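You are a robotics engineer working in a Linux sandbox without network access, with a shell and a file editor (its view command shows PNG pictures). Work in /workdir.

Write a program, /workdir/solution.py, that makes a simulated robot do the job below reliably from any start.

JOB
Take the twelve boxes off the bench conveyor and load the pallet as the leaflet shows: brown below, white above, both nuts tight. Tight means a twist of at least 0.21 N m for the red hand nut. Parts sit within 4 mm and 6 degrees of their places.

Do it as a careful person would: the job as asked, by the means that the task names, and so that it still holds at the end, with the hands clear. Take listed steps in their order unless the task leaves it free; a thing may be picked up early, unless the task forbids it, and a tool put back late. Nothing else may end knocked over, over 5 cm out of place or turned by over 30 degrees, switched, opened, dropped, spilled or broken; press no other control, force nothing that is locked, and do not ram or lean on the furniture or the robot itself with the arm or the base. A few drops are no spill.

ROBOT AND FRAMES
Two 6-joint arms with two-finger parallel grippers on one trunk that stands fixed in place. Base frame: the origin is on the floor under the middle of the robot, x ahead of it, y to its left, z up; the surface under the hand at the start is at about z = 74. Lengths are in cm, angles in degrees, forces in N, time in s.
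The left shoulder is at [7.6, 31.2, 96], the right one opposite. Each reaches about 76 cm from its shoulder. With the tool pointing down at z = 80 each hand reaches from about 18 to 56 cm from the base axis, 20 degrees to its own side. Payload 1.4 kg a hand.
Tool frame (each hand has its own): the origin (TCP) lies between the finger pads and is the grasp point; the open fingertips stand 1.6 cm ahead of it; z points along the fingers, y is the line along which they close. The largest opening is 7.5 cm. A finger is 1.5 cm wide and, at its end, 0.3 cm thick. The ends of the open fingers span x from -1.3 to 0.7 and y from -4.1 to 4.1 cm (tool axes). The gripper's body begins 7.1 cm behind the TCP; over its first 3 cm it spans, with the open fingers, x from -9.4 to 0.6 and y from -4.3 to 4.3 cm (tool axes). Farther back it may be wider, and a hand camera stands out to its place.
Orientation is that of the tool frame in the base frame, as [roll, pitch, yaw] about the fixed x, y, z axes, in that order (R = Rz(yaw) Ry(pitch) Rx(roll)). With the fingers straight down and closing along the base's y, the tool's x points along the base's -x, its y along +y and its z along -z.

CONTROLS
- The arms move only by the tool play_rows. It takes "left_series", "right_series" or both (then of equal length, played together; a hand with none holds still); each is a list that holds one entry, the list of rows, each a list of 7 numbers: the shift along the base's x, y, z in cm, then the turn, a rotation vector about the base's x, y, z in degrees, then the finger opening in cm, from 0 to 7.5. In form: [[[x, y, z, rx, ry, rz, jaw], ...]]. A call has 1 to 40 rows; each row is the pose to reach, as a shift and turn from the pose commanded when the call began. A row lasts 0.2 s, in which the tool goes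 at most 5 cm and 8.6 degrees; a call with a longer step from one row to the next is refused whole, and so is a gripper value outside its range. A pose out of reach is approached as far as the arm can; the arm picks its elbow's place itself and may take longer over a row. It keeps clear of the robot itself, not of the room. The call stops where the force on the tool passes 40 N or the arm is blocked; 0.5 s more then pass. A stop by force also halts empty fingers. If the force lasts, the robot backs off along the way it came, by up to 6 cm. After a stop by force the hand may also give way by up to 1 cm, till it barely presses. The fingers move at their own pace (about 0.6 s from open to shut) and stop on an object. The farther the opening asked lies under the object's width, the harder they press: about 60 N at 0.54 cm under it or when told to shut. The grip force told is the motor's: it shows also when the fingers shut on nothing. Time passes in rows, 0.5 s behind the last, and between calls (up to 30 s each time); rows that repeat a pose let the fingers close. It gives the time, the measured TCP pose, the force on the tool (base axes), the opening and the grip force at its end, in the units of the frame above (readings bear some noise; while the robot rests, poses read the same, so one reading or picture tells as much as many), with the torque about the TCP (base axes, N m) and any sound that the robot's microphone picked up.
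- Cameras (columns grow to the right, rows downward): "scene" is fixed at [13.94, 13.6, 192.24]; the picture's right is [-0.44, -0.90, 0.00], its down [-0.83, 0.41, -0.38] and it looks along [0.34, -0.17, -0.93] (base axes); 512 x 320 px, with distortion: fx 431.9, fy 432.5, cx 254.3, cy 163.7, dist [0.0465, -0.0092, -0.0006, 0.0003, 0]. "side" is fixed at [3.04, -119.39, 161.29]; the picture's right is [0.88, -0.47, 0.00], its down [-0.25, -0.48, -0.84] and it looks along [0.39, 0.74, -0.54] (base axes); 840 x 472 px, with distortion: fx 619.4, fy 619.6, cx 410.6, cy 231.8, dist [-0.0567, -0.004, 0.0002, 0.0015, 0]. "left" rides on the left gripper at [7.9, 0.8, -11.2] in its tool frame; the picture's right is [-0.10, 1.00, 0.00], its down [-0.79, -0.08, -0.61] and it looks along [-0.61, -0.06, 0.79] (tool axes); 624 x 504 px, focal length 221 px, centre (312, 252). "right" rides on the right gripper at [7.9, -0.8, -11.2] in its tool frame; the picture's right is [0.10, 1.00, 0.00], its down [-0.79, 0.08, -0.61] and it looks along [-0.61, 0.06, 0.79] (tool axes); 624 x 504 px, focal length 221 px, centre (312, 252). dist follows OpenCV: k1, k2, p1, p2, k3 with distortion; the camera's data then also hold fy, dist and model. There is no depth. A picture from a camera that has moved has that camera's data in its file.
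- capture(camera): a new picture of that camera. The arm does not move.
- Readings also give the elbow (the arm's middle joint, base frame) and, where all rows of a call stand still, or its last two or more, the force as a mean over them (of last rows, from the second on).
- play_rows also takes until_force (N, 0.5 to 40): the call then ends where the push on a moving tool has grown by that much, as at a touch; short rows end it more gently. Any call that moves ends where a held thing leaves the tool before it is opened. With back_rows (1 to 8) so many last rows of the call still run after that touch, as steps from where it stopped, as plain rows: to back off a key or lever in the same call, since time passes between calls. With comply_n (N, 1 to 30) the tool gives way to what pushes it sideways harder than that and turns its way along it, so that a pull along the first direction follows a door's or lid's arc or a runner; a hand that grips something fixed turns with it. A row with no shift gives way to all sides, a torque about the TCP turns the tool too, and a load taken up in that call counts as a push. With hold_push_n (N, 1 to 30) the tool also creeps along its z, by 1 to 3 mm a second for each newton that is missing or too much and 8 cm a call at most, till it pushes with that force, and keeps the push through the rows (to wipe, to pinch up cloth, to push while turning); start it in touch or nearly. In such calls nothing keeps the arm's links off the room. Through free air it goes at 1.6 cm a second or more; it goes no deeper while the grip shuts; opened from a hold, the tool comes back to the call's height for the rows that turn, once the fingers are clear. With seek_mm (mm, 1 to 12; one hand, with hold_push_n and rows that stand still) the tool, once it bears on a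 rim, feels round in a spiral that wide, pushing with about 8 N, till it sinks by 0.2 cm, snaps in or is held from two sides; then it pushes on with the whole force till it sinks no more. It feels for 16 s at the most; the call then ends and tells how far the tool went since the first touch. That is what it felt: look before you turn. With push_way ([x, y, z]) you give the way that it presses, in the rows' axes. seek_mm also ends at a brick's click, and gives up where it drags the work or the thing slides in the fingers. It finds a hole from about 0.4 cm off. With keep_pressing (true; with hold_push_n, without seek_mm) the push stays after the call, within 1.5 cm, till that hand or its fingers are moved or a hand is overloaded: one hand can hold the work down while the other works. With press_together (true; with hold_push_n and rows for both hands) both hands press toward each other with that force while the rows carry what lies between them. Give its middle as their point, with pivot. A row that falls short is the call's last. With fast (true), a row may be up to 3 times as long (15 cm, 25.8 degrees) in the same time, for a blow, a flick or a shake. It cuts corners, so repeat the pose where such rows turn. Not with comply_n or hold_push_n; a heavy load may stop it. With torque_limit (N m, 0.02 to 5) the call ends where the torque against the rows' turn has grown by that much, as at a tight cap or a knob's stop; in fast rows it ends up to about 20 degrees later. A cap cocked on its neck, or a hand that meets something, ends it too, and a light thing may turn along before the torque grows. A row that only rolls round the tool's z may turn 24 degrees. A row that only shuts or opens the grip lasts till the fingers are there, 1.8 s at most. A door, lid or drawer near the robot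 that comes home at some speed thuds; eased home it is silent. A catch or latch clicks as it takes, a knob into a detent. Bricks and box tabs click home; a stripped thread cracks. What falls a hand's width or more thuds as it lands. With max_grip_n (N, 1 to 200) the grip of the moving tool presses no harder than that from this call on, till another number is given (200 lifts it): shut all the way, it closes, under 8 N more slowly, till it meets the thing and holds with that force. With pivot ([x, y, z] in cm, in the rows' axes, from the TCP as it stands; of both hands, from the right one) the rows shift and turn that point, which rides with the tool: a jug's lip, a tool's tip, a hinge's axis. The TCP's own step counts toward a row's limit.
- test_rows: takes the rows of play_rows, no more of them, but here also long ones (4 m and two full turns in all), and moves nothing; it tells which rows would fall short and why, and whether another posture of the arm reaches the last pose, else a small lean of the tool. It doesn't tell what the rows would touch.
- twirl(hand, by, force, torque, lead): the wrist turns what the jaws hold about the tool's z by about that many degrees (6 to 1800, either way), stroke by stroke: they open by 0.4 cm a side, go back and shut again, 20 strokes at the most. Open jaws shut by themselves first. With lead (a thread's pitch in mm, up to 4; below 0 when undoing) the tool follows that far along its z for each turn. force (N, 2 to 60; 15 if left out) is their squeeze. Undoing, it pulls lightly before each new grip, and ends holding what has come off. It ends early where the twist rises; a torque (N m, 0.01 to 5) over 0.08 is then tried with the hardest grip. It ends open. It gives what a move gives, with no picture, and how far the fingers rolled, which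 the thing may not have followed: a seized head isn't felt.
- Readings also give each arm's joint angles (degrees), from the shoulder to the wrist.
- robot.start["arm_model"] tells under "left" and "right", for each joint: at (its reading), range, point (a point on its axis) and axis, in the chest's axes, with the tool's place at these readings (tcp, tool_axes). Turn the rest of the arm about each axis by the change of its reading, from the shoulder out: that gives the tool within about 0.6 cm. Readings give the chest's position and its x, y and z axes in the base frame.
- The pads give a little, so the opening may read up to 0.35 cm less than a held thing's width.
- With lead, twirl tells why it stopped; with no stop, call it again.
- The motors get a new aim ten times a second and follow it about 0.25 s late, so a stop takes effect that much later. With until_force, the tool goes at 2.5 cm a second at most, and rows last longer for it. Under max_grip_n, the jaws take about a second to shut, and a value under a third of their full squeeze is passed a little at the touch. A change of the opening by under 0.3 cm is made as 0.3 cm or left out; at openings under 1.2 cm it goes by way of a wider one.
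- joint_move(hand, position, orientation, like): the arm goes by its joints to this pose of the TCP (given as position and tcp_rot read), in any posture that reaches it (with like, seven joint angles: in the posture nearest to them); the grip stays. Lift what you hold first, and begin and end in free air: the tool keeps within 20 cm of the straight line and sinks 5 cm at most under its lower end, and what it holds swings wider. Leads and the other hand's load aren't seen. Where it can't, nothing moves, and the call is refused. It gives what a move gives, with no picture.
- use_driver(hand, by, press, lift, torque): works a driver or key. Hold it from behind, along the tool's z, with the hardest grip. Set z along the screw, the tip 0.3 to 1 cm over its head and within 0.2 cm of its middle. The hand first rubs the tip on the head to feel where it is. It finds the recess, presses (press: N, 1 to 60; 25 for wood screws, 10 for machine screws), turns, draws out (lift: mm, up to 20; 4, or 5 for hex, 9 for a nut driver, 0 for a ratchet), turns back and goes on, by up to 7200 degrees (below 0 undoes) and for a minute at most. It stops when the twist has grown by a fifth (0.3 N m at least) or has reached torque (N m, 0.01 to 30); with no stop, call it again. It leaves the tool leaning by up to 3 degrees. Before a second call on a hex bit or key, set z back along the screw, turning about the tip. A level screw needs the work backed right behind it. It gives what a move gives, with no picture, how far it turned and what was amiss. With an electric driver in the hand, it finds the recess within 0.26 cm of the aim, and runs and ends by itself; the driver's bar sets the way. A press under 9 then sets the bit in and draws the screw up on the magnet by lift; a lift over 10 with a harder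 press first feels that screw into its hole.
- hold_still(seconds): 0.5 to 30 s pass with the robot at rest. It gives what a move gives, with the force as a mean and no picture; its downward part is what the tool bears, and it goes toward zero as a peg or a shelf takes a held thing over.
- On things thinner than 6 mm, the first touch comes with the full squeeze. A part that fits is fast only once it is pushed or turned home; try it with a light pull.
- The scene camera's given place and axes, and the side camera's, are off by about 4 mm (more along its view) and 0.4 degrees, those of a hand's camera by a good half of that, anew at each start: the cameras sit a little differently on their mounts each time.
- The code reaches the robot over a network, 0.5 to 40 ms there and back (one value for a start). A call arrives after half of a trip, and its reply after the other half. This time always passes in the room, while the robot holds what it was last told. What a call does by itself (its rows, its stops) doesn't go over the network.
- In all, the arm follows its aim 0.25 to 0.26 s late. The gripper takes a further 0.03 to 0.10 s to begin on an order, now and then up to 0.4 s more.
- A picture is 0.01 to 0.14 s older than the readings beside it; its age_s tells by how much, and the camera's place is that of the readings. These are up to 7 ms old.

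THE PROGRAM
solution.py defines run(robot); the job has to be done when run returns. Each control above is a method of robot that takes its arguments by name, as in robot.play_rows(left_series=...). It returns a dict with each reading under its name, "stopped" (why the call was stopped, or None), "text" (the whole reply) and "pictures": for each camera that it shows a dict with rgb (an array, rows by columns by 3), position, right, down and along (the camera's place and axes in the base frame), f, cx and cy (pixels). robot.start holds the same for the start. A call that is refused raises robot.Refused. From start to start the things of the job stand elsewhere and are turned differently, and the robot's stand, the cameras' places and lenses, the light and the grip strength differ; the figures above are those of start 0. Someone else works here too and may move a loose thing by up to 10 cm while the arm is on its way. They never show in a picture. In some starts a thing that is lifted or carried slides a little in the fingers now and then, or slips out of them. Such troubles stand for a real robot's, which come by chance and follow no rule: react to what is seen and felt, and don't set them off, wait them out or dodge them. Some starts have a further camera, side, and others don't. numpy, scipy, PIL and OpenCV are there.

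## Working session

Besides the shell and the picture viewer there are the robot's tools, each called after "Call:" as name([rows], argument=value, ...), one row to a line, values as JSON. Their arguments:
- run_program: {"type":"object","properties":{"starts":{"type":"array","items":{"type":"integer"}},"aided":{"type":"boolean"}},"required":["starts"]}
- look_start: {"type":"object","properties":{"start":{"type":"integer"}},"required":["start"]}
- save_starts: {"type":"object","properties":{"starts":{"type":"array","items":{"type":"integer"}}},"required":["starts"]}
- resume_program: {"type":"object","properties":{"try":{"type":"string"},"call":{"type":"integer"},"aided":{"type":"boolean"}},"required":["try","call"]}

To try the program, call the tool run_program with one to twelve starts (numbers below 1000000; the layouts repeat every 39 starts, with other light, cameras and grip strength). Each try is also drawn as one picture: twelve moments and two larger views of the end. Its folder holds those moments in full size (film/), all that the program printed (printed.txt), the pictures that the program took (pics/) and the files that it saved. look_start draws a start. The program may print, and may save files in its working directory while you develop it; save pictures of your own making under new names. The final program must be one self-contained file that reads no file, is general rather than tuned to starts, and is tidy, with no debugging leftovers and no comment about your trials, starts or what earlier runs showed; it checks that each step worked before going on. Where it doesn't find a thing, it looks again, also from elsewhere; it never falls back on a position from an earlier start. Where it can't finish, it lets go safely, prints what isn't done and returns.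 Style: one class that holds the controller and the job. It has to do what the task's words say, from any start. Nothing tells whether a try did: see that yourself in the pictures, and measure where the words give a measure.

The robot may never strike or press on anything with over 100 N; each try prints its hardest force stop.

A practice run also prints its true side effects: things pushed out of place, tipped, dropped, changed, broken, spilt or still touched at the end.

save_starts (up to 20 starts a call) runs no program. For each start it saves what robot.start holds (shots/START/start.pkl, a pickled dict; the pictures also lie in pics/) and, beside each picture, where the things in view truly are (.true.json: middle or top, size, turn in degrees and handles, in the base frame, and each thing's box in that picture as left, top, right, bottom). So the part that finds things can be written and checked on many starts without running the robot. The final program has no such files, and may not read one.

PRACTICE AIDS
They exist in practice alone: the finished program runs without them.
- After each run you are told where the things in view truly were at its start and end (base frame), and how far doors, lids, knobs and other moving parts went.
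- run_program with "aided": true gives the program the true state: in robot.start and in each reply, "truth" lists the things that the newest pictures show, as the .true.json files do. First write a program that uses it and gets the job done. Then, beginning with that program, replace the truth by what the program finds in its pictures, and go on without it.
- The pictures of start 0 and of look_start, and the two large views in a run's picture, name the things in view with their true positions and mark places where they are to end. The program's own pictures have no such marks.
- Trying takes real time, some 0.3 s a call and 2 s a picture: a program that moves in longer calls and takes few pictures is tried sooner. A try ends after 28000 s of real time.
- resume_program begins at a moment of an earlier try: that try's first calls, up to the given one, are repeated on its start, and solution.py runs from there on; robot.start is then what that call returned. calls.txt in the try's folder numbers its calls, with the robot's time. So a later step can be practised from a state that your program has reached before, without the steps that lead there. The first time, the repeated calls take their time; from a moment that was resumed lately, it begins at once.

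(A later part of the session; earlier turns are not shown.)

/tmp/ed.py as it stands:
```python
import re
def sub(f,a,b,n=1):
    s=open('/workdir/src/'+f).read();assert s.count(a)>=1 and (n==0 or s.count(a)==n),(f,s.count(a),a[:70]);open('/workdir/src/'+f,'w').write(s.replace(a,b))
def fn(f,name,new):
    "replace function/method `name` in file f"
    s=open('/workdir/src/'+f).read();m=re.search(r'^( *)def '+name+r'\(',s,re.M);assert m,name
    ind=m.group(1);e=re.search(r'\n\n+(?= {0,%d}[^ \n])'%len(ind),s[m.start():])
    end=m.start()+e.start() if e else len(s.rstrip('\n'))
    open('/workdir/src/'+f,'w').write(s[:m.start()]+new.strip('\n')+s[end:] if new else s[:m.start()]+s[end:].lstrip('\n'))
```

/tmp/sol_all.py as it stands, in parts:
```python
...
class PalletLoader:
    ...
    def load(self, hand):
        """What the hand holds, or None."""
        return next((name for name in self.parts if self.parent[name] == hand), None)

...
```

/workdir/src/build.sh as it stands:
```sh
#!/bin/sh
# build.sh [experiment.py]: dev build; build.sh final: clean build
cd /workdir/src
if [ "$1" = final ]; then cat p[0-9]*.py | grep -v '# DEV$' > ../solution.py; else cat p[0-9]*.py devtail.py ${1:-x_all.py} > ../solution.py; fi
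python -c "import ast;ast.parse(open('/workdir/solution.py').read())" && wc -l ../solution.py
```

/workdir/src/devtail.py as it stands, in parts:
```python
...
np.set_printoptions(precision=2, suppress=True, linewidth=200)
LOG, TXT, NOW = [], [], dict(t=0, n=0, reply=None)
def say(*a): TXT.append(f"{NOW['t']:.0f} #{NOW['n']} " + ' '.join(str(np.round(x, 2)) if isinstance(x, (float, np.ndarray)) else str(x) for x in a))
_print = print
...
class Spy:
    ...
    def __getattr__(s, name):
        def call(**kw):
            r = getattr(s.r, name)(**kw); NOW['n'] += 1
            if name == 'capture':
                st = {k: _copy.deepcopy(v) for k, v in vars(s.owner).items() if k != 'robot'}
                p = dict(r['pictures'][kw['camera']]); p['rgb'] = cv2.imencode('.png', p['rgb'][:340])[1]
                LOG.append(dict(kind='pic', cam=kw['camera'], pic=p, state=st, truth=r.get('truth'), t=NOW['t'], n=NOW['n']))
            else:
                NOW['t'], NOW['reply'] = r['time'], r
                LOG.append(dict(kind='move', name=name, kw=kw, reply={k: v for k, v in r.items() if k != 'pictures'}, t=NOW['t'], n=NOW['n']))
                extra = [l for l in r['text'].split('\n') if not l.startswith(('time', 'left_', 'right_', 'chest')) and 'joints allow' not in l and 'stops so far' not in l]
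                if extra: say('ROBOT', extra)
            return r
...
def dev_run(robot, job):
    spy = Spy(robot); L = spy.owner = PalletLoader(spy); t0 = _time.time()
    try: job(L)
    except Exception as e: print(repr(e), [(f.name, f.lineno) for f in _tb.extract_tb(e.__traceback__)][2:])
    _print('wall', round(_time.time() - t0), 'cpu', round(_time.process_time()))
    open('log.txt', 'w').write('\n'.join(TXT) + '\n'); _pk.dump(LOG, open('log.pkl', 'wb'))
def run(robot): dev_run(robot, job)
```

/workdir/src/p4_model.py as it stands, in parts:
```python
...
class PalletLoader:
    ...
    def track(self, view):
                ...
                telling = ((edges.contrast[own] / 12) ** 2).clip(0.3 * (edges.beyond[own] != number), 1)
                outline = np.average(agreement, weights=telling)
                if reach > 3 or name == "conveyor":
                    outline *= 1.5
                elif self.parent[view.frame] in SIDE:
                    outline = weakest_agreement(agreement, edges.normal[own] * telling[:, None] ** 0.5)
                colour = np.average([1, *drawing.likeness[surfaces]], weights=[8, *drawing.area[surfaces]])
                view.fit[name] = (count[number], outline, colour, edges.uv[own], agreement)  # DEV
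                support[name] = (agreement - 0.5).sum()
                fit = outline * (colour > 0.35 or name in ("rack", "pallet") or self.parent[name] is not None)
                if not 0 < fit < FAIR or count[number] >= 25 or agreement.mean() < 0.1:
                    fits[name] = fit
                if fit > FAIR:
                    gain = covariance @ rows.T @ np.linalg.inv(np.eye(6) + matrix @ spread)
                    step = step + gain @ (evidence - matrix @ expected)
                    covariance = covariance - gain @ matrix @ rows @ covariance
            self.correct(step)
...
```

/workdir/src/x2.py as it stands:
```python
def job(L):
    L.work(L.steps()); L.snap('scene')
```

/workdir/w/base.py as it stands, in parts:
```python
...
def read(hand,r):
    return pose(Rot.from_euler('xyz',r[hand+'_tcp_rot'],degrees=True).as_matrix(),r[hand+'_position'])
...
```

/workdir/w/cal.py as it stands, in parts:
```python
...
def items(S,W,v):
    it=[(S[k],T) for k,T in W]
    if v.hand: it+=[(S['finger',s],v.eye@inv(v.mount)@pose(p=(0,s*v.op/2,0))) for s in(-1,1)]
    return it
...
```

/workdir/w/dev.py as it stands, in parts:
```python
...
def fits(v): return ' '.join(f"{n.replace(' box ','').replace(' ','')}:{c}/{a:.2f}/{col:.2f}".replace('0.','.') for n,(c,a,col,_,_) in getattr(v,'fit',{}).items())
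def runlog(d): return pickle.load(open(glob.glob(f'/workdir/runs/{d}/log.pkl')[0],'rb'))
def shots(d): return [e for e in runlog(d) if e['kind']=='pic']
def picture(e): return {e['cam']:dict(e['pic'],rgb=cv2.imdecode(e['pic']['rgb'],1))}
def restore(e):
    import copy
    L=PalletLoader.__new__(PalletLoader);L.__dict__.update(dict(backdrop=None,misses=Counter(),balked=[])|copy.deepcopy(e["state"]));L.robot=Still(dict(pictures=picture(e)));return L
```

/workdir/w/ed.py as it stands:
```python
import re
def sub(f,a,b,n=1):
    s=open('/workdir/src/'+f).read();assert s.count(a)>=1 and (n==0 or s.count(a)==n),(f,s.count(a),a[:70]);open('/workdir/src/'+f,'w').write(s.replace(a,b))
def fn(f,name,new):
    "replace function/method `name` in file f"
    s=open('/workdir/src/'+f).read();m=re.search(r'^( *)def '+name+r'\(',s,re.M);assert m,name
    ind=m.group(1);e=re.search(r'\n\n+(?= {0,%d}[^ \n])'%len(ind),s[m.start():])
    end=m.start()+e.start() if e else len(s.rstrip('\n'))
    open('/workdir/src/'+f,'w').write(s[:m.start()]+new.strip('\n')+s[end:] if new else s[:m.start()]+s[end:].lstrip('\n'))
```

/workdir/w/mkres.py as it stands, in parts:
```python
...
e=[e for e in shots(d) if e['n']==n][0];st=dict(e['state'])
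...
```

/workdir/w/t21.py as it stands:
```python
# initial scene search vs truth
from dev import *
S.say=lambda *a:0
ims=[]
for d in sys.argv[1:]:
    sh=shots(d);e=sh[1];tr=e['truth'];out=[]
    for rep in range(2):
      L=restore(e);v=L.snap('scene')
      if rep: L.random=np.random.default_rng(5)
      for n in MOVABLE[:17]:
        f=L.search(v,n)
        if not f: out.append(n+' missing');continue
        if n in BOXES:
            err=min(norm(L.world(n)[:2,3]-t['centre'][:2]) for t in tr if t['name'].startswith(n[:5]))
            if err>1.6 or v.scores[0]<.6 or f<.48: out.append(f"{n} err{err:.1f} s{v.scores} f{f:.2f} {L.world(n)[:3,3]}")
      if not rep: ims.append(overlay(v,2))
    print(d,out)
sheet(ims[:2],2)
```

View /workdir/w/a.png

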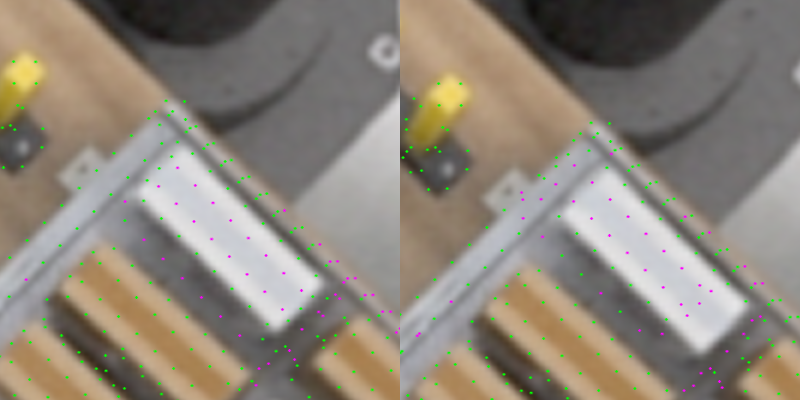

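```bash
cd /workdir/w; python - <<'E'
from ed import *
sub('p4_model.py',"support[name] = (agreement - 0.5).sum()",'support[name] = (agreement - 0.5).sum() * (name != "conveyor")    # its model is rough')
E
python t21.py 023_start3 023_start11; cd ../src; ./build.sh x2.py
```

```text
023_start3 []
023_start11 []
1867 ../solution.py
```

Call:
run_program(starts=[3,16,51,1,7,13,17,19,24,38], aided=true)

```text
start 3: the program ran to its end; ended at 776 s after 444 calls; force stops 0; side effects: none; picture: runs/024_start3/film.png
truly, at the start (base frame, cm): transit pallet middle [56.0, -7.8, 81.8], turned 112.0 degrees; brown coupon box middle [37.3, 27.9, 81.7], turned -90.0 degrees; white coupon box middle [43.7, 28.0, 81.7], turned -89.0 degrees; white coupon box middle [50.1, 28.1, 81.7], turned -89.0 degrees; brown coupon box middle [56.5, 28.2, 81.7], turned -91.0 degrees; white coupon box middle [61.8, 28.8, 81.7], turned -88.0 degrees; brown coupon box middle [69.9, 28.2, 81.7], turned -84.0 degrees; white coupon box middle [37.4, 15.6, 81.7], turned -91.0 degrees; brown coupon box middle [43.7, 16.2, 81.7], turned -89.0 degrees; brown coupon box middle [49.2, 16.6, 81.7], turned -89.0 degrees; white coupon box middle [57.6, 15.9, 81.7], turned -91.0 degrees; brown coupon box middle [62.9, 16.2, 81.7], turned -90.0 degrees; white coupon box middle [69.3, 16.3, 81.7], turned -95.0 degrees; layer plate middle [43.4, -42.9, 75.8], turned -92.0 degrees; corner post middle [39.0, 2.3, 80.2], turned -90.0 degrees; corner post middle [39.0, -2.9, 80.2], turned -90.0 degrees
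truly, at the end (base frame, cm): transit pallet middle [51.0, -9.0, 81.8], turned 90.0 degrees; brown coupon box middle [56.6, -2.9, 78.9], turned -91.0 degrees; white coupon box middle [51.2, -3.0, 84.7], turned -91.0 degrees; white coupon box middle [45.5, -2.8, 84.7], turned -91.0 degrees; brown coupon box middle [51.0, -15.2, 78.9], turned 89.0 degrees; white coupon box middle [56.7, -15.3, 84.7], turned 89.0 degrees; brown coupon box middle [45.4, -15.2, 78.9], turned -90.0 degrees; white coupon box middle [51.0, -15.3, 84.7], turned -91.0 degrees; brown coupon box middle [56.7, -15.2, 78.9], turned -91.0 degrees; brown coupon box middle [51.0, -2.8, 78.9], turned -90.0 degrees; white coupon box middle [56.9, -3.1, 84.7], turned 89.0 degrees; brown coupon box middle [45.4, -2.7, 78.9], turned -91.0 degrees; white coupon box middle [45.3, -15.1, 84.7], turned -91.0 degrees; layer plate middle [51.1, -9.0, 83.4], turned -91.0 degrees; corner post middle [57.7, 3.9, 81.9], turned -90.0 degrees; corner post middle [39.0, -2.9, 80.2], turned -90.0 degrees
112s Trouble: brown box 6 cannot be placed as it is held
376s Trouble: brown box 3 cannot be placed as it is held
410s Trouble: brown box 3 cannot be placed as it is held
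748s Trouble: no arm can bring post 2 to its place
758s Trouble: no arm can bring post 2 to its place
760s Trouble: no arm can bring post 2 to its place
764s Trouble: no arm can bring post 2 to its place
767s Trouble: no arm can bring post 2 to its place
769s Trouble: no arm can bring post 2 to its place
771s Trouble: no arm can bring post 2 to its place
773s Trouble: no arm can bring post 2 to its place
773s Not done: set the corner posts; lay the lid on; put the nuts on; tighten the first nut; tighten the second nut; put the pallet back; clear the hands
wall 1108 cpu 108

start 16: the program did not end by itself; ended at 1158 s after 713 calls; force stops 0; side effects: none; picture: runs/024_start16/film.png
truly, at the start (base frame, cm): transit pallet middle [56.4, -20.2, 81.8], turned -84.0 degrees; brown coupon box middle [32.3, 18.0, 81.7], turned -88.0 degrees; white coupon box middle [38.2, 19.9, 81.9], turned 91.0 degrees; white coupon box middle [44.9, 18.4, 81.7], turned -94.0 degrees; brown coupon box middle [51.5, 18.2, 81.7], turned -91.0 degrees; white coupon box middle [57.1, 18.0, 81.7], turned -92.0 degrees; brown coupon box middle [64.3, 17.8, 81.7], turned -91.0 degrees; white coupon box middle [32.3, 6.0, 81.7], turned -89.0 degrees; brown coupon box middle [39.3, 5.4, 81.7], turned -90.0 degrees; brown coupon box middle [45.0, 6.0, 81.7], turned -92.0 degrees; white coupon box middle [52.5, 5.4, 81.7], turned -92.0 degrees; brown coupon box middle [57.9, 5.2, 81.7], turned -90.0 degrees; white coupon box middle [64.3, 6.2, 81.7], turned -91.0 degrees; layer plate middle [36.7, -48.3, 75.8], turned -88.0 degrees; corner post middle [34.0, -7.7, 80.2], turned -90.0 degrees; corner post middle [34.0, -12.9, 80.2], turned -90.0 degrees
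truly, at the end (base frame, cm): transit pallet middle [50.0, -20.9, 81.8], turned -91.0 degrees; brown coupon box middle [50.2, -14.8, 78.9], turned -92.0 degrees; white coupon box middle [55.4, -27.3, 84.7], turned 89.0 degrees; white coupon box middle [49.8, -27.2, 84.7], turned -91.0 degrees; brown coupon box middle [49.9, -27.1, 78.9], turned -91.0 degrees; white coupon box middle [44.5, -14.6, 84.7], turned 89.0 degrees; brown coupon box middle [44.3, -27.0, 78.9], turned -91.0 degrees; white coupon box middle [55.6, -15.0, 84.7], turned -91.0 degrees; brown coupon box middle [55.8, -14.9, 78.9], turned -92.0 degrees; brown coupon box middle [55.4, -27.3, 78.9], turned -92.0 degrees; white coupon box middle [50.0, -14.9, 84.7], turned -91.0 degrees; brown coupon box middle [44.7, -14.6, 78.9], turned -92.0 degrees; white coupon box middle [44.2, -27.0, 84.7], turned -91.0 degrees; layer plate middle [49.8, -20.9, 83.4], turned -91.0 degrees; corner post middle [56.9, -8.1, 81.8], turned 179.0 degrees; corner post middle [43.0, -33.6, 81.9], turned 88.0 degrees
944s nut 1 holds a twist of 0.53 N m
1153s nut 2 holds a twist of 0.46 N m

start 51: the program ran to its end; ended at 1306 s after 775 calls; force stops 0; side effects: none; picture: runs/024_start51/film.png
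truly, at the start (base frame, cm): transit pallet middle [54.1, -8.1, 81.8], turned -85.0 degrees; brown coupon box middle [32.0, 28.1, 81.7], turned -88.0 degrees; white coupon box middle [38.2, 28.8, 81.7], turned -87.0 degrees; white coupon box middle [44.2, 28.2, 81.7], turned -97.0 degrees; brown coupon box middle [51.5, 28.2, 81.7], turned -91.0 degrees; white coupon box middle [58.8, 28.1, 81.7], turned -93.0 degrees; brown coupon box middle [64.3, 27.8, 81.7], turned -91.0 degrees; white coupon box middle [32.3, 16.0, 81.7], turned -89.0 degrees; brown coupon box middle [38.2, 15.7, 81.7], turned -86.0 degrees; brown coupon box middle [44.8, 15.1, 81.7], turned -90.0 degrees; white coupon box middle [50.9, 15.4, 81.7], turned -93.0 degrees; brown coupon box middle [57.9, 16.2, 81.7], turned -90.0 degrees; white coupon box middle [64.6, 15.4, 81.7], turned -94.0 degrees; layer plate middle [36.4, -43.6, 75.8], turned -86.0 degrees; corner post middle [34.0, 2.3, 80.2], turned -90.0 degrees; corner post middle [34.0, -2.9, 80.2], turned -90.0 degrees
truly, at the end (base frame, cm): transit pallet middle [48.7, -9.1, 81.8], turned -90.0 degrees; brown coupon box middle [48.8, -15.4, 78.9], turned -90.0 degrees; white coupon box middle [48.7, -2.9, 84.7], turned -90.0 degrees; white coupon box middle [43.1, -3.0, 84.7], turned 90.0 degrees; brown coupon box middle [54.2, -2.9, 78.9], turned -89.0 degrees; white coupon box middle [54.4, -15.3, 84.7], turned -90.0 degrees; brown coupon box middle [43.3, -15.4, 78.9], turned -89.0 degrees; white coupon box middle [48.7, -15.4, 84.7], turned -90.0 degrees; brown coupon box middle [54.3, -15.3, 78.9], turned -90.0 degrees; brown coupon box middle [48.8, -2.9, 78.9], turned -90.0 degrees; white coupon box middle [54.3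, -2.9, 84.7], turned -90.0 degrees; brown coupon box middle [43.0, -2.9, 78.9], turned -90.0 degrees; white coupon box middle [43.1, -15.3, 84.7], turned -90.0 degrees; layer plate middle [48.7, -9.1, 83.4], turned -90.0 degrees; corner post middle [55.2, 3.9, 81.9], turned -90.0 degrees; corner post middle [41.9, 3.8, 81.9], turned -90.0 degrees
1079s nut 2 holds a twist of 0.73 N m
1283s nut 1 holds a twist of 0.59 N m
1283s Trouble: no arm can get at the pallet
1292s Trouble: no arm can get at the pallet
1294s Trouble: no arm can get at the pallet
1296s Trouble: no arm can get at the pallet
1298s Trouble: no arm can get at the pallet
1300s Trouble: no arm can get at the pallet
1302s Trouble: no arm can get at the pallet
1304s Trouble: no arm can get at the pallet
1304s Not done: put the pallet back; clear the hands
wall 2034 cpu 146

start 1: the program ran to its end; ended at 1124 s after 666 calls; force stops 0; side effects: none; picture: runs/024_start1/film.png
truly, at the start (base frame, cm): transit pallet middle [48.5, -24.5, 81.8], turned -90.0 degrees; brown coupon box middle [27.3, 12.9, 81.7], turned -90.0 degrees; white coupon box middle [33.5, 13.5, 81.7], turned -87.0 degrees; white coupon box middle [40.1, 13.1, 81.7], turned -89.0 degrees; brown coupon box middle [46.5, 13.2, 81.7], turned -91.0 degrees; white coupon box middle [52.9, 13.1, 81.7], turned -89.0 degrees; brown coupon box middle [59.0, 12.9, 81.7], turned -93.0 degrees; white coupon box middle [28.2, 1.0, 81.7], turned -88.0 degrees; brown coupon box middle [33.7, 1.2, 81.7], turned -89.0 degrees; brown coupon box middle [40.1, 1.2, 81.7], turned -91.0 degrees; white coupon box middle [46.5, 0.9, 81.7], turned -89.0 degrees; brown coupon box middle [51.9, 0.5, 81.7], turned -92.0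 degrees; white coupon box middle [59.3, 1.2, 81.7], turned -91.0 degrees; layer plate middle [31.8, -58.6, 75.8], turned -88.0 degrees; corner post middle [29.0, -12.7, 80.2], turned -90.0 degrees; corner post middle [29.0, -17.9, 80.2], turned -90.0 degrees
truly, at the end (base frame, cm): transit pallet middle [48.5, -24.5, 81.8], turned -90.0 degrees; brown coupon box middle [42.9, -18.5, 78.9], turned -90.0 degrees; white coupon box middle [48.6, -30.9, 84.7], turned -90.0 degrees; white coupon box middle [48.7, -18.5, 84.7], turned -90.0 degrees; brown coupon box middle [48.6, -30.8, 78.9], turned -90.0 degrees; white coupon box middle [43.0, -18.6, 84.7], turned -90.0 degrees; brown coupon box middle [42.8, -30.6, 78.9], turned -90.0 degrees; white coupon box middle [54.2, -18.7, 84.7], turned -90.0 degrees; brown coupon box middle [54.2, -30.7, 78.9], turned 89.0 degrees; brown coupon box middle [54.2, -18.4, 78.9], turned -90.0 degrees; white coupon box middle [54.1, -30.8, 84.7], turned 90.0 degrees; brown coupon box middle [48.7, -18.4, 78.9], turned -90.0 degrees; white coupon box middle [43.0, -30.7, 84.7], turned -90.0 degrees; layer plate middle [48.5, -24.6, 83.4], turned -90.0 degrees; corner post middle [55.2, -11.7, 81.9], turned 180.0 degrees; corner post middle [55.1, -37.5, 81.9], turned 90.0 degrees
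410s Trouble: white box 6 is not where it was
887s nut 1 holds a twist of 0.47 N m
1110s nut 2 holds a twist of 0.53 N m
wall 1919 cpu 118

start 7: the program ran to its end; ended at 1332 s after 797 calls; force stops 0; side effects: none; picture: runs/024_start7/film.png
truly, at the start (base frame, cm): transit pallet middle [58.2, -15.0, 81.8], turned -102.0 degrees; brown coupon box middle [37.3, 22.9, 81.7], turned -90.0 degrees; white coupon box middle [43.3, 23.0, 81.7], turned -90.0 degrees; white coupon box middle [50.0, 23.0, 81.7], turned -88.0 degrees; brown coupon box middle [56.5, 23.2, 81.7], turned -91.0 degrees; white coupon box middle [62.7, 23.8, 81.7], turned -90.0 degrees; brown coupon box middle [68.3, 23.3, 81.7], turned -92.0 degrees; white coupon box middle [37.9, 11.3, 81.7], turned -94.0 degrees; brown coupon box middle [43.7, 11.2, 81.7], turned -89.0 degrees; brown coupon box middle [50.1, 11.2, 81.7], turned -91.0 degrees; white coupon box middle [56.4, 10.2, 81.7], turned -88.0 degrees; brown coupon box middle [62.7, 11.7, 81.7], turned -93.0 degrees; white coupon box middle [69.1, 11.7, 81.7], turned -91.0 degrees; layer plate middle [42.3, -47.2, 75.8], turned -89.0 degrees; corner post middle [39.0, -2.7, 80.2], turned -90.0 degrees; corner post middle [39.0, -7.9, 80.2], turned -90.0 degrees
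truly, at the end (base frame, cm): transit pallet middle [57.6, -15.2, 81.8], turned -96.0 degrees; brown coupon box middle [58.3, -9.2, 78.9], turned -96.0 degrees; white coupon box middle [63.8, -9.8, 84.7], turned -96.0 degrees; white coupon box middle [57.0, -21.3, 84.7], turned -96.0 degrees; brown coupon box middle [57.1, -21.4, 78.9], turned 84.0 degrees; white coupon box middle [52.7, -8.5, 84.7], turned -96.0 degrees; brown coupon box middle [51.6, -20.6, 78.9], turned 84.0 degrees; white coupon box middle [62.5, -22.0, 84.7], turned -96.0 degrees; brown coupon box middle [63.9, -9.6, 78.9], turned -96.0 degrees; brown coupon box middle [62.4, -21.9, 78.9], turned -97.0 degrees; white coupon box middle [58.3, -9.1, 84.7], turned -96.0 degrees; brown coupon box middle [52.8, -8.4, 78.9], turned -96.0 degrees; white coupon box middle [51.4, -20.8, 84.7], turned 84.0 degrees; layer plate middle [57.6, -15.2, 83.4], turned -96.0 degrees; corner post middle [52.4, -1.6, 81.9], turned -96.0 degrees; corner post middle [65.6, -3.0, 81.8], turned -96.0 degrees
287s Trouble: something is in the way of the left fingers
1044s nut 1 holds a twist of 0.54 N m
1302s nut 2 holds a twist of 0.43 N m
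wall 2214 cpu 128

start 13: the program ran to its end; ended at 1338 s after 805 calls; force stops 0; side effects: none; picture: runs/024_start13/film.png
truly, at the start (base frame, cm): transit pallet middle [59.6, -13.7, 81.8], turned -99.0 degrees; brown coupon box middle [37.3, 22.9, 81.7], turned -90.0 degrees; white coupon box middle [43.7, 23.0, 81.7], turned -89.0 degrees; white coupon box middle [50.1, 23.1, 81.7], turned -89.0 degrees; brown coupon box middle [56.5, 23.2, 81.7], turned -91.0 degrees; white coupon box middle [62.9, 23.1, 81.7], turned -89.0 degrees; brown coupon box middle [69.3, 22.8, 81.7], turned -91.0 degrees; white coupon box middle [36.9, 10.7, 81.7], turned -89.0 degrees; brown coupon box middle [44.6, 10.3, 81.7], turned -91.0 degrees; brown coupon box middle [50.1, 11.2, 81.7], turned -91.0 degrees; white coupon box middle [56.7, 10.7, 81.7], turned -87.0 degrees; brown coupon box middle [62.7, 10.8, 81.7], turned -94.0 degrees; white coupon box middle [68.1, 10.5, 81.7], turned -90.0 degrees; layer plate middle [41.5, -49.1, 75.8], turned -77.0 degrees; corner post middle [39.0, -2.7, 80.2], turned -90.0 degrees; corner post middle [39.0, -7.9, 80.2], turned -90.0 degrees
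truly, at the end (base frame, cm): transit pallet middle [58.2, -13.8, 81.8], turned -93.0 degrees; brown coupon box middle [58.6, -7.8, 78.9], turned -93.0 degrees; white coupon box middle [63.5, -20.1, 84.7], turned -93.0 degrees; white coupon box middle [58.4, -7.8, 84.7], turned -92.0 degrees; brown coupon box middle [57.8, -19.9, 78.9], turned -93.0 degrees; white coupon box middle [57.9, -20.0, 84.7], turned 88.0 degrees; brown coupon box middle [52.4, -19.7, 78.9], turned 86.0 degrees; white coupon box middle [64.0, -8.0, 84.7], turned -92.0 degrees; brown coupon box middle [64.0, -7.9, 78.9], turned -93.0 degrees; brown coupon box middle [63.4, -20.3, 78.9], turned -93.0 degrees; white coupon box middle [52.9, -7.5, 84.7], turned -93.0 degrees; brown coupon box middle [53.0, -7.5, 78.9], turned -93.0 degrees; white coupon box middle [52.4, -19.8, 84.7], turned -92.0 degrees; layer plate middle [58.1, -13.8, 83.4], turned -92.0 degrees; corner post middle [52.2, -0.6, 81.9], turned -93.0 degrees; corner post middle [65.5, -1.2, 81.8], turned -93.0 degrees
1052s nut 2 holds a twist of 0.60 N m
1309s nut 1 holds a twist of 0.61 N m
wall 2192 cpu 129

start 17: the program ran to its end; ended at 1672 s after 973 calls; force stops 2, the hardest at 40 N; side effects: none; picture: runs/024_start17/film.png
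truly, at the start (base frame, cm): transit pallet middle [54.8, -9.0, 81.8], turned -92.0 degrees; brown coupon box middle [32.4, 28.8, 81.7], turned -89.0 degrees; white coupon box middle [39.0, 28.4, 81.7], turned -85.0 degrees; white coupon box middle [45.5, 28.5, 81.7], turned -91.0 degrees; brown coupon box middle [51.3, 27.8, 81.7], turned -84.0 degrees; white coupon box middle [57.9, 28.1, 81.7], turned -89.0 degrees; brown coupon box middle [64.7, 28.7, 81.7], turned -95.0 degrees; white coupon box middle [32.4, 15.7, 81.7], turned -83.0 degrees; brown coupon box middle [38.7, 16.2, 81.7], turned -89.0 degrees; brown coupon box middle [45.5, 16.0, 81.7], turned -87.0 degrees; white coupon box middle [51.2, 15.8, 81.7], turned -91.0 degrees; brown coupon box middle [58.2, 15.6, 81.7], turned -98.0 degrees; white coupon box middle [65.1, 16.3, 81.7], turned -87.0 degrees; layer plate middle [35.7, -44.8, 75.8], turned -96.0 degrees; corner post middle [34.0, 2.3, 80.2], turned -90.0 degrees; corner post middle [34.0, -2.9, 80.2], turned -90.0 degrees
truly, at the end (base frame, cm): transit pallet middle [51.0, -9.3, 81.8], turned -91.0 degrees; brown coupon box middle [56.6, -3.4, 78.9], turned -91.0 degrees; white coupon box middle [56.7, -3.2, 84.7], turned -90.0 degrees; brown coupon box middle [50.9, -15.5, 78.9], turned -92.0 degrees; white coupon box middle [45.4, -3.2, 84.7], turned -89.0 degrees; brown coupon box middle [45.3, -15.4, 78.9], turned 88.0 degrees; white coupon box middle [51.0, -15.6, 84.7], turned -90.0 degrees; brown coupon box middle [56.5, -15.7, 78.9], turned -91.0 degrees; brown coupon box middle [51.2, -3.2, 78.9], turned -91.0 degrees; white coupon box middle [56.4, -15.6, 84.7], turned -90.0 degrees; brown coupon box middle [45.6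, -3.0, 78.9], turned -92.0 degrees; white coupon box middle [45.3, -15.5, 84.7], turned -91.0 degrees; layer plate middle [51.0, -9.3, 83.4], turned -90.0 degrees; corner post middle [57.9, 3.4, 81.9], turned -91.0 degrees; corner post middle [44.7, 3.7, 81.9], turned -91.0 degrees; corner post middle [44.0, -22.0, 81.9], turned -91.0 degrees
360s Trouble: the right arm was stopped: stopped in row 5 (right hand): the held thing left the tool; the commanded pose is now the measured one
487s Trouble: the left camera does not see what it should
999s Trouble: post 3 does not go in
1357s nut 1 holds a twist of 0.56 N m
1612s nut 2 holds a twist of 0.55 N m
1626s Trouble: the right arm was stopped: stopped in row 1 (right hand): the force on the tool passed its limit at 40 N (the readings are from after the stop); the commanded pose is now the measured one
1654s Trouble: the right arm was stopped: stopped in row 2 (right hand): the force on the tool passed its limit at 40 N (the readings are from after the stop); the commanded pose is now the measured one
wall 2604 cpu 208

start 19: the program ran to its end; ended at 1563 s after 924 calls; force stops 0; side effects: none; picture: runs/024_start19/film.png
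truly, at the start (base frame, cm): transit pallet middle [61.2, -20.3, 81.8], turned -86.0 degrees; brown coupon box middle [37.3, 17.9, 81.7], turned -90.0 degrees; white coupon box middle [43.9, 18.5, 81.7], turned -86.0 degrees; white coupon box middle [50.1, 18.1, 81.7], turned -89.0 degrees; brown coupon box middle [55.3, 18.1, 81.7], turned -90.0 degrees; white coupon box middle [63.7, 18.8, 81.7], turned -92.0 degrees; brown coupon box middle [69.3, 17.8, 81.7], turned -91.0 degrees; white coupon box middle [37.3, 6.0, 81.7], turned -89.0 degrees; brown coupon box middle [42.7, 6.1, 81.7], turned -88.0 degrees; brown coupon box middle [50.7, 5.8, 81.7], turned -84.0 degrees; white coupon box middle [56.5, 5.9, 81.7], turned -90.0 degrees; brown coupon box middle [64.0, 5.4, 81.7], turned -90.0 degrees; white coupon box middle [69.8, 6.0, 81.7], turned -82.0 degrees; layer plate middle [43.3, -52.4, 75.8], turned -79.0 degrees; corner post middle [39.0, -7.7, 80.2], turned -90.0 degrees; corner post middle [39.0, -12.9, 80.2], turned -90.0 degrees
truly, at the end (base frame, cm): transit pallet middle [59.6, -19.8, 81.8], turned -91.0 degrees; brown coupon box middle [59.8, -13.5, 78.9], turned -91.0 degrees; white coupon box middle [65.3, -25.9, 84.7], turned -91.0 degrees; white coupon box middle [59.7, -26.1, 84.7], turned 89.0 degrees; brown coupon box middle [59.5, -26.0, 78.9], turned -92.0 degrees; white coupon box middle [54.5, -13.6, 84.7], turned -91.0 degrees; brown coupon box middle [53.9, -25.8, 78.9], turned -93.0 degrees; white coupon box middle [65.4, -13.8, 84.7], turned -91.0 degrees; brown coupon box middle [65.3, -13.8, 78.9], turned -92.0 degrees; white coupon box middle [60.0, -13.8, 84.7], turned -91.0 degrees; brown coupon box middle [54.3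, -13.5, 78.9], turned -91.0 degrees; white coupon box middle [54.1, -25.8, 84.7], turned -91.0 degrees; layer plate middle [59.7, -19.8, 83.4], turned -91.0 degrees; corner post middle [53.2, -6.7, 81.9], turned -91.0 degrees; corner post middle [66.5, -7.0, 81.8], turned -91.0 degrees; corner post middle [52.8, -32.5, 81.9], turned -1.0 degrees
246s Trouble: something is in the way of the left fingers
1326s nut 1 holds a twist of 0.54 N m
1532s nut 2 holds a twist of 0.51 N m
wall 2513 cpu 170

start 24: the program ran to its end; ended at 1185 s after 717 calls; force stops 0; side effects: none; picture: runs/024_start24/film.png
truly, at the start (base frame, cm): transit pallet middle [50.6, -17.0, 81.8], turned -101.0 degrees; brown coupon box middle [27.0, 17.7, 81.7], turned -88.0 degrees; white coupon box middle [34.2, 17.8, 81.7], turned -86.0 degrees; white coupon box middle [39.7, 18.6, 81.7], turned -91.0 degrees; brown coupon box middle [47.3, 17.5, 81.7], turned -90.0 degrees; white coupon box middle [52.7, 17.8, 81.7], turned -91.0 degrees; brown coupon box middle [59.5, 18.4, 81.7], turned -99.0 degrees; white coupon box middle [27.3, 6.0, 81.7], turned -89.0 degrees; brown coupon box middle [33.7, 6.2, 81.7], turned -89.0 degrees; brown coupon box middle [41.0, 5.7, 81.7], turned -92.0 degrees; white coupon box middle [46.5, 5.9, 81.7], turned -90.0 degrees; brown coupon box middle [52.9, 6.2, 81.7], turned -90.0 degrees; white coupon box middle [59.7, 5.4, 81.7], turned -96.0 degrees; layer plate middle [32.0, -52.5, 75.8], turned -95.0 degrees; corner post middle [29.0, -7.7, 80.2], turned -90.0 degrees; corner post middle [29.0, -12.9, 80.2], turned -90.0 degrees
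truly, at the end (base frame, cm): transit pallet middle [48.2, -17.5, 81.8], turned -103.0 degrees; brown coupon box middle [44.2, -10.3, 78.9], turned -103.0 degrees; white coupon box middle [46.9, -23.7, 84.7], turned -103.0 degrees; white coupon box middle [49.7, -11.7, 84.7], turned -104.0 degrees; brown coupon box middle [46.8, -23.5, 78.9], turned -103.0 degrees; white coupon box middle [44.3, -10.5, 84.7], turned -103.0 degrees; brown coupon box middle [41.4, -22.3, 78.9], turned 77.0 degrees; white coupon box middle [52.3, -25.0, 84.7], turned -104.0 degrees; brown coupon box middle [55.1, -12.9, 78.9], turned -103.0 degrees; brown coupon box middle [52.3, -24.9, 78.9], turned -103.0 degrees; white coupon box middle [55.2, -13.1, 84.7], turned -103.0 degrees; brown coupon box middle [49.7, -11.5, 78.9], turned -104.0 degrees; white coupon box middle [41.4, -22.4, 84.7], turned -103.0 degrees; layer plate middle [48.2, -17.6, 83.4], turned -103.0 degrees; corner post middle [57.5, -6.4, 81.8], turned 167.0 degrees; corner post middle [44.7, -3.4, 81.9], turned -103.0 degrees
362s Trouble: the right arm was stopped: stopped in row 5 (right hand): the held thing left the tool; the commanded pose is now the measured one
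483s Trouble: the left arm was stopped: stopped in row 5 (left hand): the held thing left the tool; the commanded pose is now the measured one
946s nut 2 holds a twist of 0.46 N m
1177s nut 1 holds a twist of 0.55 N m
wall 2014 cpu 141

start 38: the program did not end by itself; ended at 746 s after 387 calls; force stops 0; side effects: none; picture: runs/024_start38/film.png
truly, at the start (base frame, cm): transit pallet middle [58.7, -17.5, 81.8], turned -83.0 degrees; brown coupon box middle [37.3, 17.9, 81.7], turned -90.0 degrees; white coupon box middle [43.2, 18.3, 81.7], turned -86.0 degrees; white coupon box middle [49.7, 18.1, 81.7], turned -98.0 degrees; brown coupon box middle [56.5, 18.4, 81.7], turned -92.0 degrees; white coupon box middle [62.9, 18.1, 81.7], turned -89.0 degrees; brown coupon box middle [68.6, 17.9, 81.7], turned -88.0 degrees; white coupon box middle [37.3, 6.1, 81.7], turned -89.0 degrees; brown coupon box middle [43.6, 5.7, 81.7], turned -91.0 degrees; brown coupon box middle [50.1, 6.0, 81.7], turned -92.0 degrees; white coupon box middle [57.3, 5.6, 81.7], turned -90.0 degrees; brown coupon box middle [62.9, 6.2, 81.7], turned -90.0 degrees; white coupon box middle [69.1, 5.7, 81.7], turned -82.0 degrees; layer plate middle [42.4, -58.0, 75.8], turned 86.0 degrees; corner post middle [39.0, -7.7, 80.2], turned -90.0 degrees; corner post middle [39.0, -12.9, 80.2], turned -90.0 degrees
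truly, at the end (base frame, cm): transit pallet middle [51.4, -18.2, 81.8], turned -92.0 degrees; brown coupon box middle [51.7, -12.2, 78.9], turned -91.0 degrees; white coupon box middle [51.7, -12.2, 84.7], turned -91.0 degrees; white coupon box middle [53.3, 17.6, 81.7], turned -100.0 degrees; brown coupon box middle [51.3, -24.4, 78.9], turned 88.0 degrees; white coupon box middle [57.3, -12.3, 84.7], turned 89.0 degrees; brown coupon box middle [45.6, -24.3, 78.9], turned 88.0 degrees; white coupon box middle [57.0, -24.5, 84.7], turned -92.0 degrees; brown coupon box middle [57.1, -12.2, 78.9], turned -91.0 degrees; brown coupon box middle [56.7, -24.6, 78.9], turned -91.0 degrees; white coupon box middle [51.3, -24.5, 84.7], turned -92.0 degrees; brown coupon box middle [46.0, -12.0, 78.9], turned -91.0 degrees; white coupon box middle [46.1, -11.9, 84.7], turned -91.0 degrees; layer plate middle [51.5, -18.3, 83.4], turned 89.0 degrees; corner post middle [39.0, -7.7, 80.2], turned -90.0 degrees; corner post middle [39.0, -12.9, 80.2], turned -90.0 degrees
638s Trouble: white box 3 is not where it was
693s Trouble: white box 3 is not where it was
```

```bash
cd /workdir/runs; for s in 16 38; do ls -la 024_start$s | head -20; cat 024_start$s/printed.txt | tail -5; tail -4 024_start$s/calls.txt | cut -c1-300; done; free -m; ls -la 024_start17/log.pkl; cat /sys/fs/cgroup/memory.max /sys/fs/cgroup/memory.events /sys/fs/cgroup/memory.peak 2>/dev/null; dmesg 2>/dev/null | tail -5
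```

```text
total 1504
drwxr-xr-x  4 agent agent    4096 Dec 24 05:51 .
drwxr-xr-x 62 agent agent    4096 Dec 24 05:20 ..
-rw-r--r--  1 agent agent   15383 Jan  1  1970 calls.txt
drwxr-xr-x  2 agent agent    4096 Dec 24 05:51 film
-rw-r--r--  1 agent agent 1381173 Jan  1  1970 film.png
drwxr-xr-x  2 agent agent   12288 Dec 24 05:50 pics
-rw-r--r--  1 agent agent      75 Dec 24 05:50 printed.txt
-rw-r--r--  1 agent agent  106969 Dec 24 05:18 solution.py
944s nut 1 holds a twist of 0.53 N m
1153s nut 2 holds a twist of 0.46 N m
710 1151.0 s capture
711 1152.8 s play_rows
712 1157.9 s play_rows
713 1157.9 s capture
total 1468
drwxr-xr-x  4 agent agent    4096 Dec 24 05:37 .
drwxr-xr-x 62 agent agent    4096 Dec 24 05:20 ..
-rw-r--r--  1 agent agent    8187 Jan  1  1970 calls.txt
drwxr-xr-x  2 agent agent    4096 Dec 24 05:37 film
-rw-r--r--  1 agent agent 1354425 Jan  1  1970 film.png
drwxr-xr-x  2 agent agent   12288 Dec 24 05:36 pics
-rw-r--r--  1 agent agent      92 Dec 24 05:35 printed.txt
-rw-r--r--  1 agent agent  106969 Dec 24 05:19 solution.py
638s Trouble: white box 3 is not where it was
693s Trouble: white box 3 is not where it was
384 741.1 s play_rows
385 741.8 s joint_move
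386 746.0 s play_rows
387 746.0 s capture
               total        used        free      shared  buff/cache   available
Mem:            3984         368        3097          13         752        3616
Swap:              0           0           0
-rw-r--r-- 1 agent agent 444817216 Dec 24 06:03 024_start17/log.pkl
```

```bash
cd /workdir/w; python - <<'E'
from ed import *
sub('devtail.py','''LOG, TXT, NOW = [], [], dict(t=0, n=0, reply=None)
''','''import resource as _rs
class _Log:
    f = None
    def append(s, e):
        s.f = s.f or open('log.pkl', 'wb'); _pk.dump(e, s.f); s.f.flush()
class _Txt:
    f = None
    def append(s, e):
        s.f = s.f or open('log.txt', 'w'); s.f.write(e + '\\n'); s.f.flush()
LOG, TXT, NOW = _Log(), _Txt(), dict(t=0, n=0, reply=None, back=None, rss=0)
''')
sub('devtail.py','''                st = {k: _copy.deepcopy(v) for k, v in vars(s.owner).items() if k != 'robot'}
''','''                st = {k: v for k, v in vars(s.owner).items() if k != 'robot'}
                if st['backdrop'] is NOW['back']: del st['backdrop']
                NOW['back'] = s.owner.backdrop
''')
sub('devtail.py','''            r = getattr(s.r, name)(**kw); NOW['n'] += 1
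''','''            rss = _rs.getrusage(0).ru_maxrss // 1024
            if rss > NOW['rss'] + 30: NOW['rss'] = rss; say('RSS', rss)
            r = getattr(s.r, name)(**kw); NOW['n'] += 1
''')
sub('devtail.py',"""'cpu', round(_time.process_time()))
    open('log.txt', 'w').write('\\n'.join(TXT) + '\\n'); _pk.dump(LOG, open('log.pkl', 'wb'))
""","""'cpu', round(_time.process_time()), 'MB', _rs.getrusage(0).ru_maxrss // 1024)
""")
s=open('dev.py').read()
s=s.replace("""def runlog(d): return pickle.load(open(glob.glob(f'/workdir/runs/{d}/log.pkl')[0],'rb'))
""","""def runlog(d):
    f=open(glob.glob(f'/workdir/runs/{d}/log.pkl')[0],'rb');out=[];back=None
    while 1:
        try: e=pickle.load(f)
        except (EOFError,pickle.UnpicklingError): return out
        if isinstance(e,list): return e
        if 'state' in e: back=e['state'].setdefault('backdrop',back)
        out.append(e)
""")
open('dev.py','w').write(s)
E
cat mkres.py; ./lg 024_start3 400 | grep -n -B12 -A3 "Trouble" | head -120
```

```text
# mkres.py RUN n experiment.py : build a solution that starts from the model state at picture n of RUN
from dev import *
import base64,zlib,os
d,n,x=sys.argv[1],int(sys.argv[2]),sys.argv[3]
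e=[e for e in shots(d) if e['n']==n][0];st=dict(e['state'])
if st.get('backdrop') is not None: st['backdrop']=cv2.imencode('.jpg',st['backdrop'].clip(0,255).astype(np.uint8),[cv2.IMWRITE_JPEG_QUALITY,97])[1]
C=st.pop('covariance');w,V=np.linalg.eigh(C);st['root']=np.linalg.cholesky(V*w.clip(1e-9)@V.T).astype(np.float32)
blob=base64.b85encode(zlib.compress(pickle.dumps(st),9)).decode()
open('/workdir/src/_res.py','w').write(f'''
def resume(L):
    import base64,zlib
    st=_pk.loads(zlib.decompress(base64.b85decode({blob!r})));R=st.pop('root').astype(float);st['covariance']=R@R.T
    if st.get('backdrop') is not None: st['backdrop']=cv2.imdecode(st['backdrop'],1).astype(np.float32)
    L.__dict__.update(st);NOW['n']={n}
'''+open('/workdir/src/'+x).read()+'\ndef run(robot): dev_run(robot, lambda L:(resume(L),job(L)))\n')
os.system('/workdir/src/build.sh _res.py; ls -la /workdir/solution.py')
31-88 #54 haul .8 [.21 -.27 .03 -.17 -.13 -.91] trim [.73 -.21 .73 1.03 .74 -.98] 2.34
32-89 #55 haul .9 [.26 -.24 .04 -.57 -.18 -.8] trim [.76 -.21 .88 1.01 1.21 -1.4] 2.34
33-90 #56 haul 1.0 [.2 -.21 .05 -.34 -.55 -1.05] trim [.8 -.03 .62 1.57 1.51 -2.14] 2.34
34-90 #57 haul 1.0 [.15 -.23 -. -.36 -.36 -.93] trim [.86 .06 .46 1.92 1.79 -2.68] 2.34
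35-91 #58 haul 1.0 [.09 -.22 .02 -.27 -.15 -.7] trim [.94 .13 .39 2. 1.97 -2.95] 2.34
36-99 #64 hauled [-1.68 -.58 -. . -. -11.25]
37-99 #64 DONE bring the pallet within reach
38-99 #64 MOVE left b6 [37.62 27.29] -> pallet [-6.17 5.61] cost 19.52 grip [-2.62 . 5.27] [.28 . -.96] pitch .0 open 5.8
39-107 #66 look {'b6': [167, .61]} bad []
40-109 #67 at grip [.05 .05 .01 . .1 -.05]
41-111 #69 closed 3.58 29.5
42-112 #71 lifted 3.58 in hand [.06 -.02 -.14 -.25 -1.94 .06] trim [-.1 -.02 -.18 .08 .27 -.23]
43:112 #71 PRINT Trouble: b6 cannot be placed as it is held
44-133 #81 MOVE left b6 [37.78 27.16] -> pallet [-6.17 5.61] cost 19.36 grip [2.62 . 5.27] [-.28 . -.96] pitch .0 open 5.8
45-138 #83 look {'b6': [167, .67]} bad []
46-140 #84 at grip [-.02 -.08 .07 -.25 .01 -.06]
--
132-347 #197 closed 3.62 28.0
133-349 #199 lifted 3.62 in hand [.04 .01 -.16 -.96 -.33 -.11] trim [-. -.34 -.52 -.09 .1 -.12]
134-349 #199 place .48 [. . . . . .] 5.82
135-356 #201 hover [.26 -.51 1.87 -.52 -1.38 .24] slid [.01 .05 -.06 -.65 .31 -.07]
136-358 #202 down [.2 -.16 -.06 -.32 -.81 -.12]
137-361 #206 look {'w3': [166, .61]} bad []
138-361 #206 sits False [.05 -.39 -.11 -2. 1.25 -.09]
139-361 #206 MOVE left b3 [70.29 27.92] -> pallet [6.17 -5.61] cost 42.09 grip [-.42 . 5.18] [.53 . -.85] pitch 26.0 open 7.48
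140-367 #208 look {'b3': [252, .62]} bad []
141-370 #209 at grip [-.07 -.03 -.23 .16 .17 .05]
142-374 #213 closed 3.94 27.0
143-376 #215 lifted 3.62 in hand [-.22 -.15 .01 1.68 -.47 -1.28] trim [. -.41 -.24 -.43 -.15 .08]
144:376 #215 PRINT Trouble: b3 cannot be placed as it is held
145-396 #227 MOVE left b3 [63.76 39.71] -> pallet [6.17 -5.61] cost 25.67 grip [-.42 . 5.18] [.53 . -.85] pitch .0 open 5.8
146-405 #229 look {'b3': [177, .72]} bad []
147-407 #230 at grip [.02 -. .01 -.38 -.1 -.11]
148-408 #231 closed 3.58 28.5
149-410 #233 lifted 3.58 in hand [-.14 .01 -.01 -.31 .07 .12] trim [.02 -.13 -.96 .07 .14 -.04]
150:410 #233 PRINT Trouble: b3 cannot be placed as it is held
151-427 #244 MOVE left b3 [55.57 40.38] -> pallet [6.17 -5.61] cost 25.31 grip [-.42 . 5.18] [.53 . -.85] pitch .0 open 5.8
152-436 #246 look {'b3': [184, .62]} bad []
153-438 #247 at grip [.15 -.02 .16 .07 -.28 .16]
--
281-728 #410 look {'post 1': [125, .68]} bad []
282-730 #411 at grip [-.05 .04 -.06 -.17 .1 .19]
283-732 #412 closed 1.54 31.8
284-733 #414 lifted 1.54 in hand [-.13 .09 .11 -.03 -3.33 .18] trim [-.02 -.01 -.21 -. -.02 -.12]
285-733 #414 place 2.44 [. . . . . 90.] 3.74
286-738 #416 look {'post 1': [78, .72], 'pallet': [614, .46]} bad ['b4']
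287-738 #416 hover [.09 -.14 3.21 -1.16 -.15 .02] slid [-.01 . -.06 -.02 -.85 .06]
288-742 #419 settled [.11 .04 2.19 .04 -.27 -.14]
289-743 #420 down [-.04 -.02 .23 -.15 -.08 .13]
290-744 #421 home [. -.08 -.06 -.85 -.14 .21]
291-748 #425 look {'post 1': [99, .67]} bad ['b4']
292-748 #425 sits True [.02 .29 .11 -.02 .03 -.17]
293:748 #425 PRINT Trouble: no arm can bring post 2 to its place
294:758 #430 PRINT Trouble: no arm can bring post 2 to its place
295:760 #432 PRINT Trouble: no arm can bring post 2 to its place
296:764 #434 PRINT Trouble: no arm can bring post 2 to its place
297:767 #436 PRINT Trouble: no arm can bring post 2 to its place
298:769 #438 PRINT Trouble: no arm can bring post 2 to its place
299:771 #440 PRINT Trouble: no arm can bring post 2 to its place
300:773 #442 PRINT Trouble: no arm can bring post 2 to its place
301-773 #442 PRINT Not done: set the corner posts; lay the lid on; put the nuts on; tighten the first nut; tighten the second nut; put the pallet back; clear the hands
```

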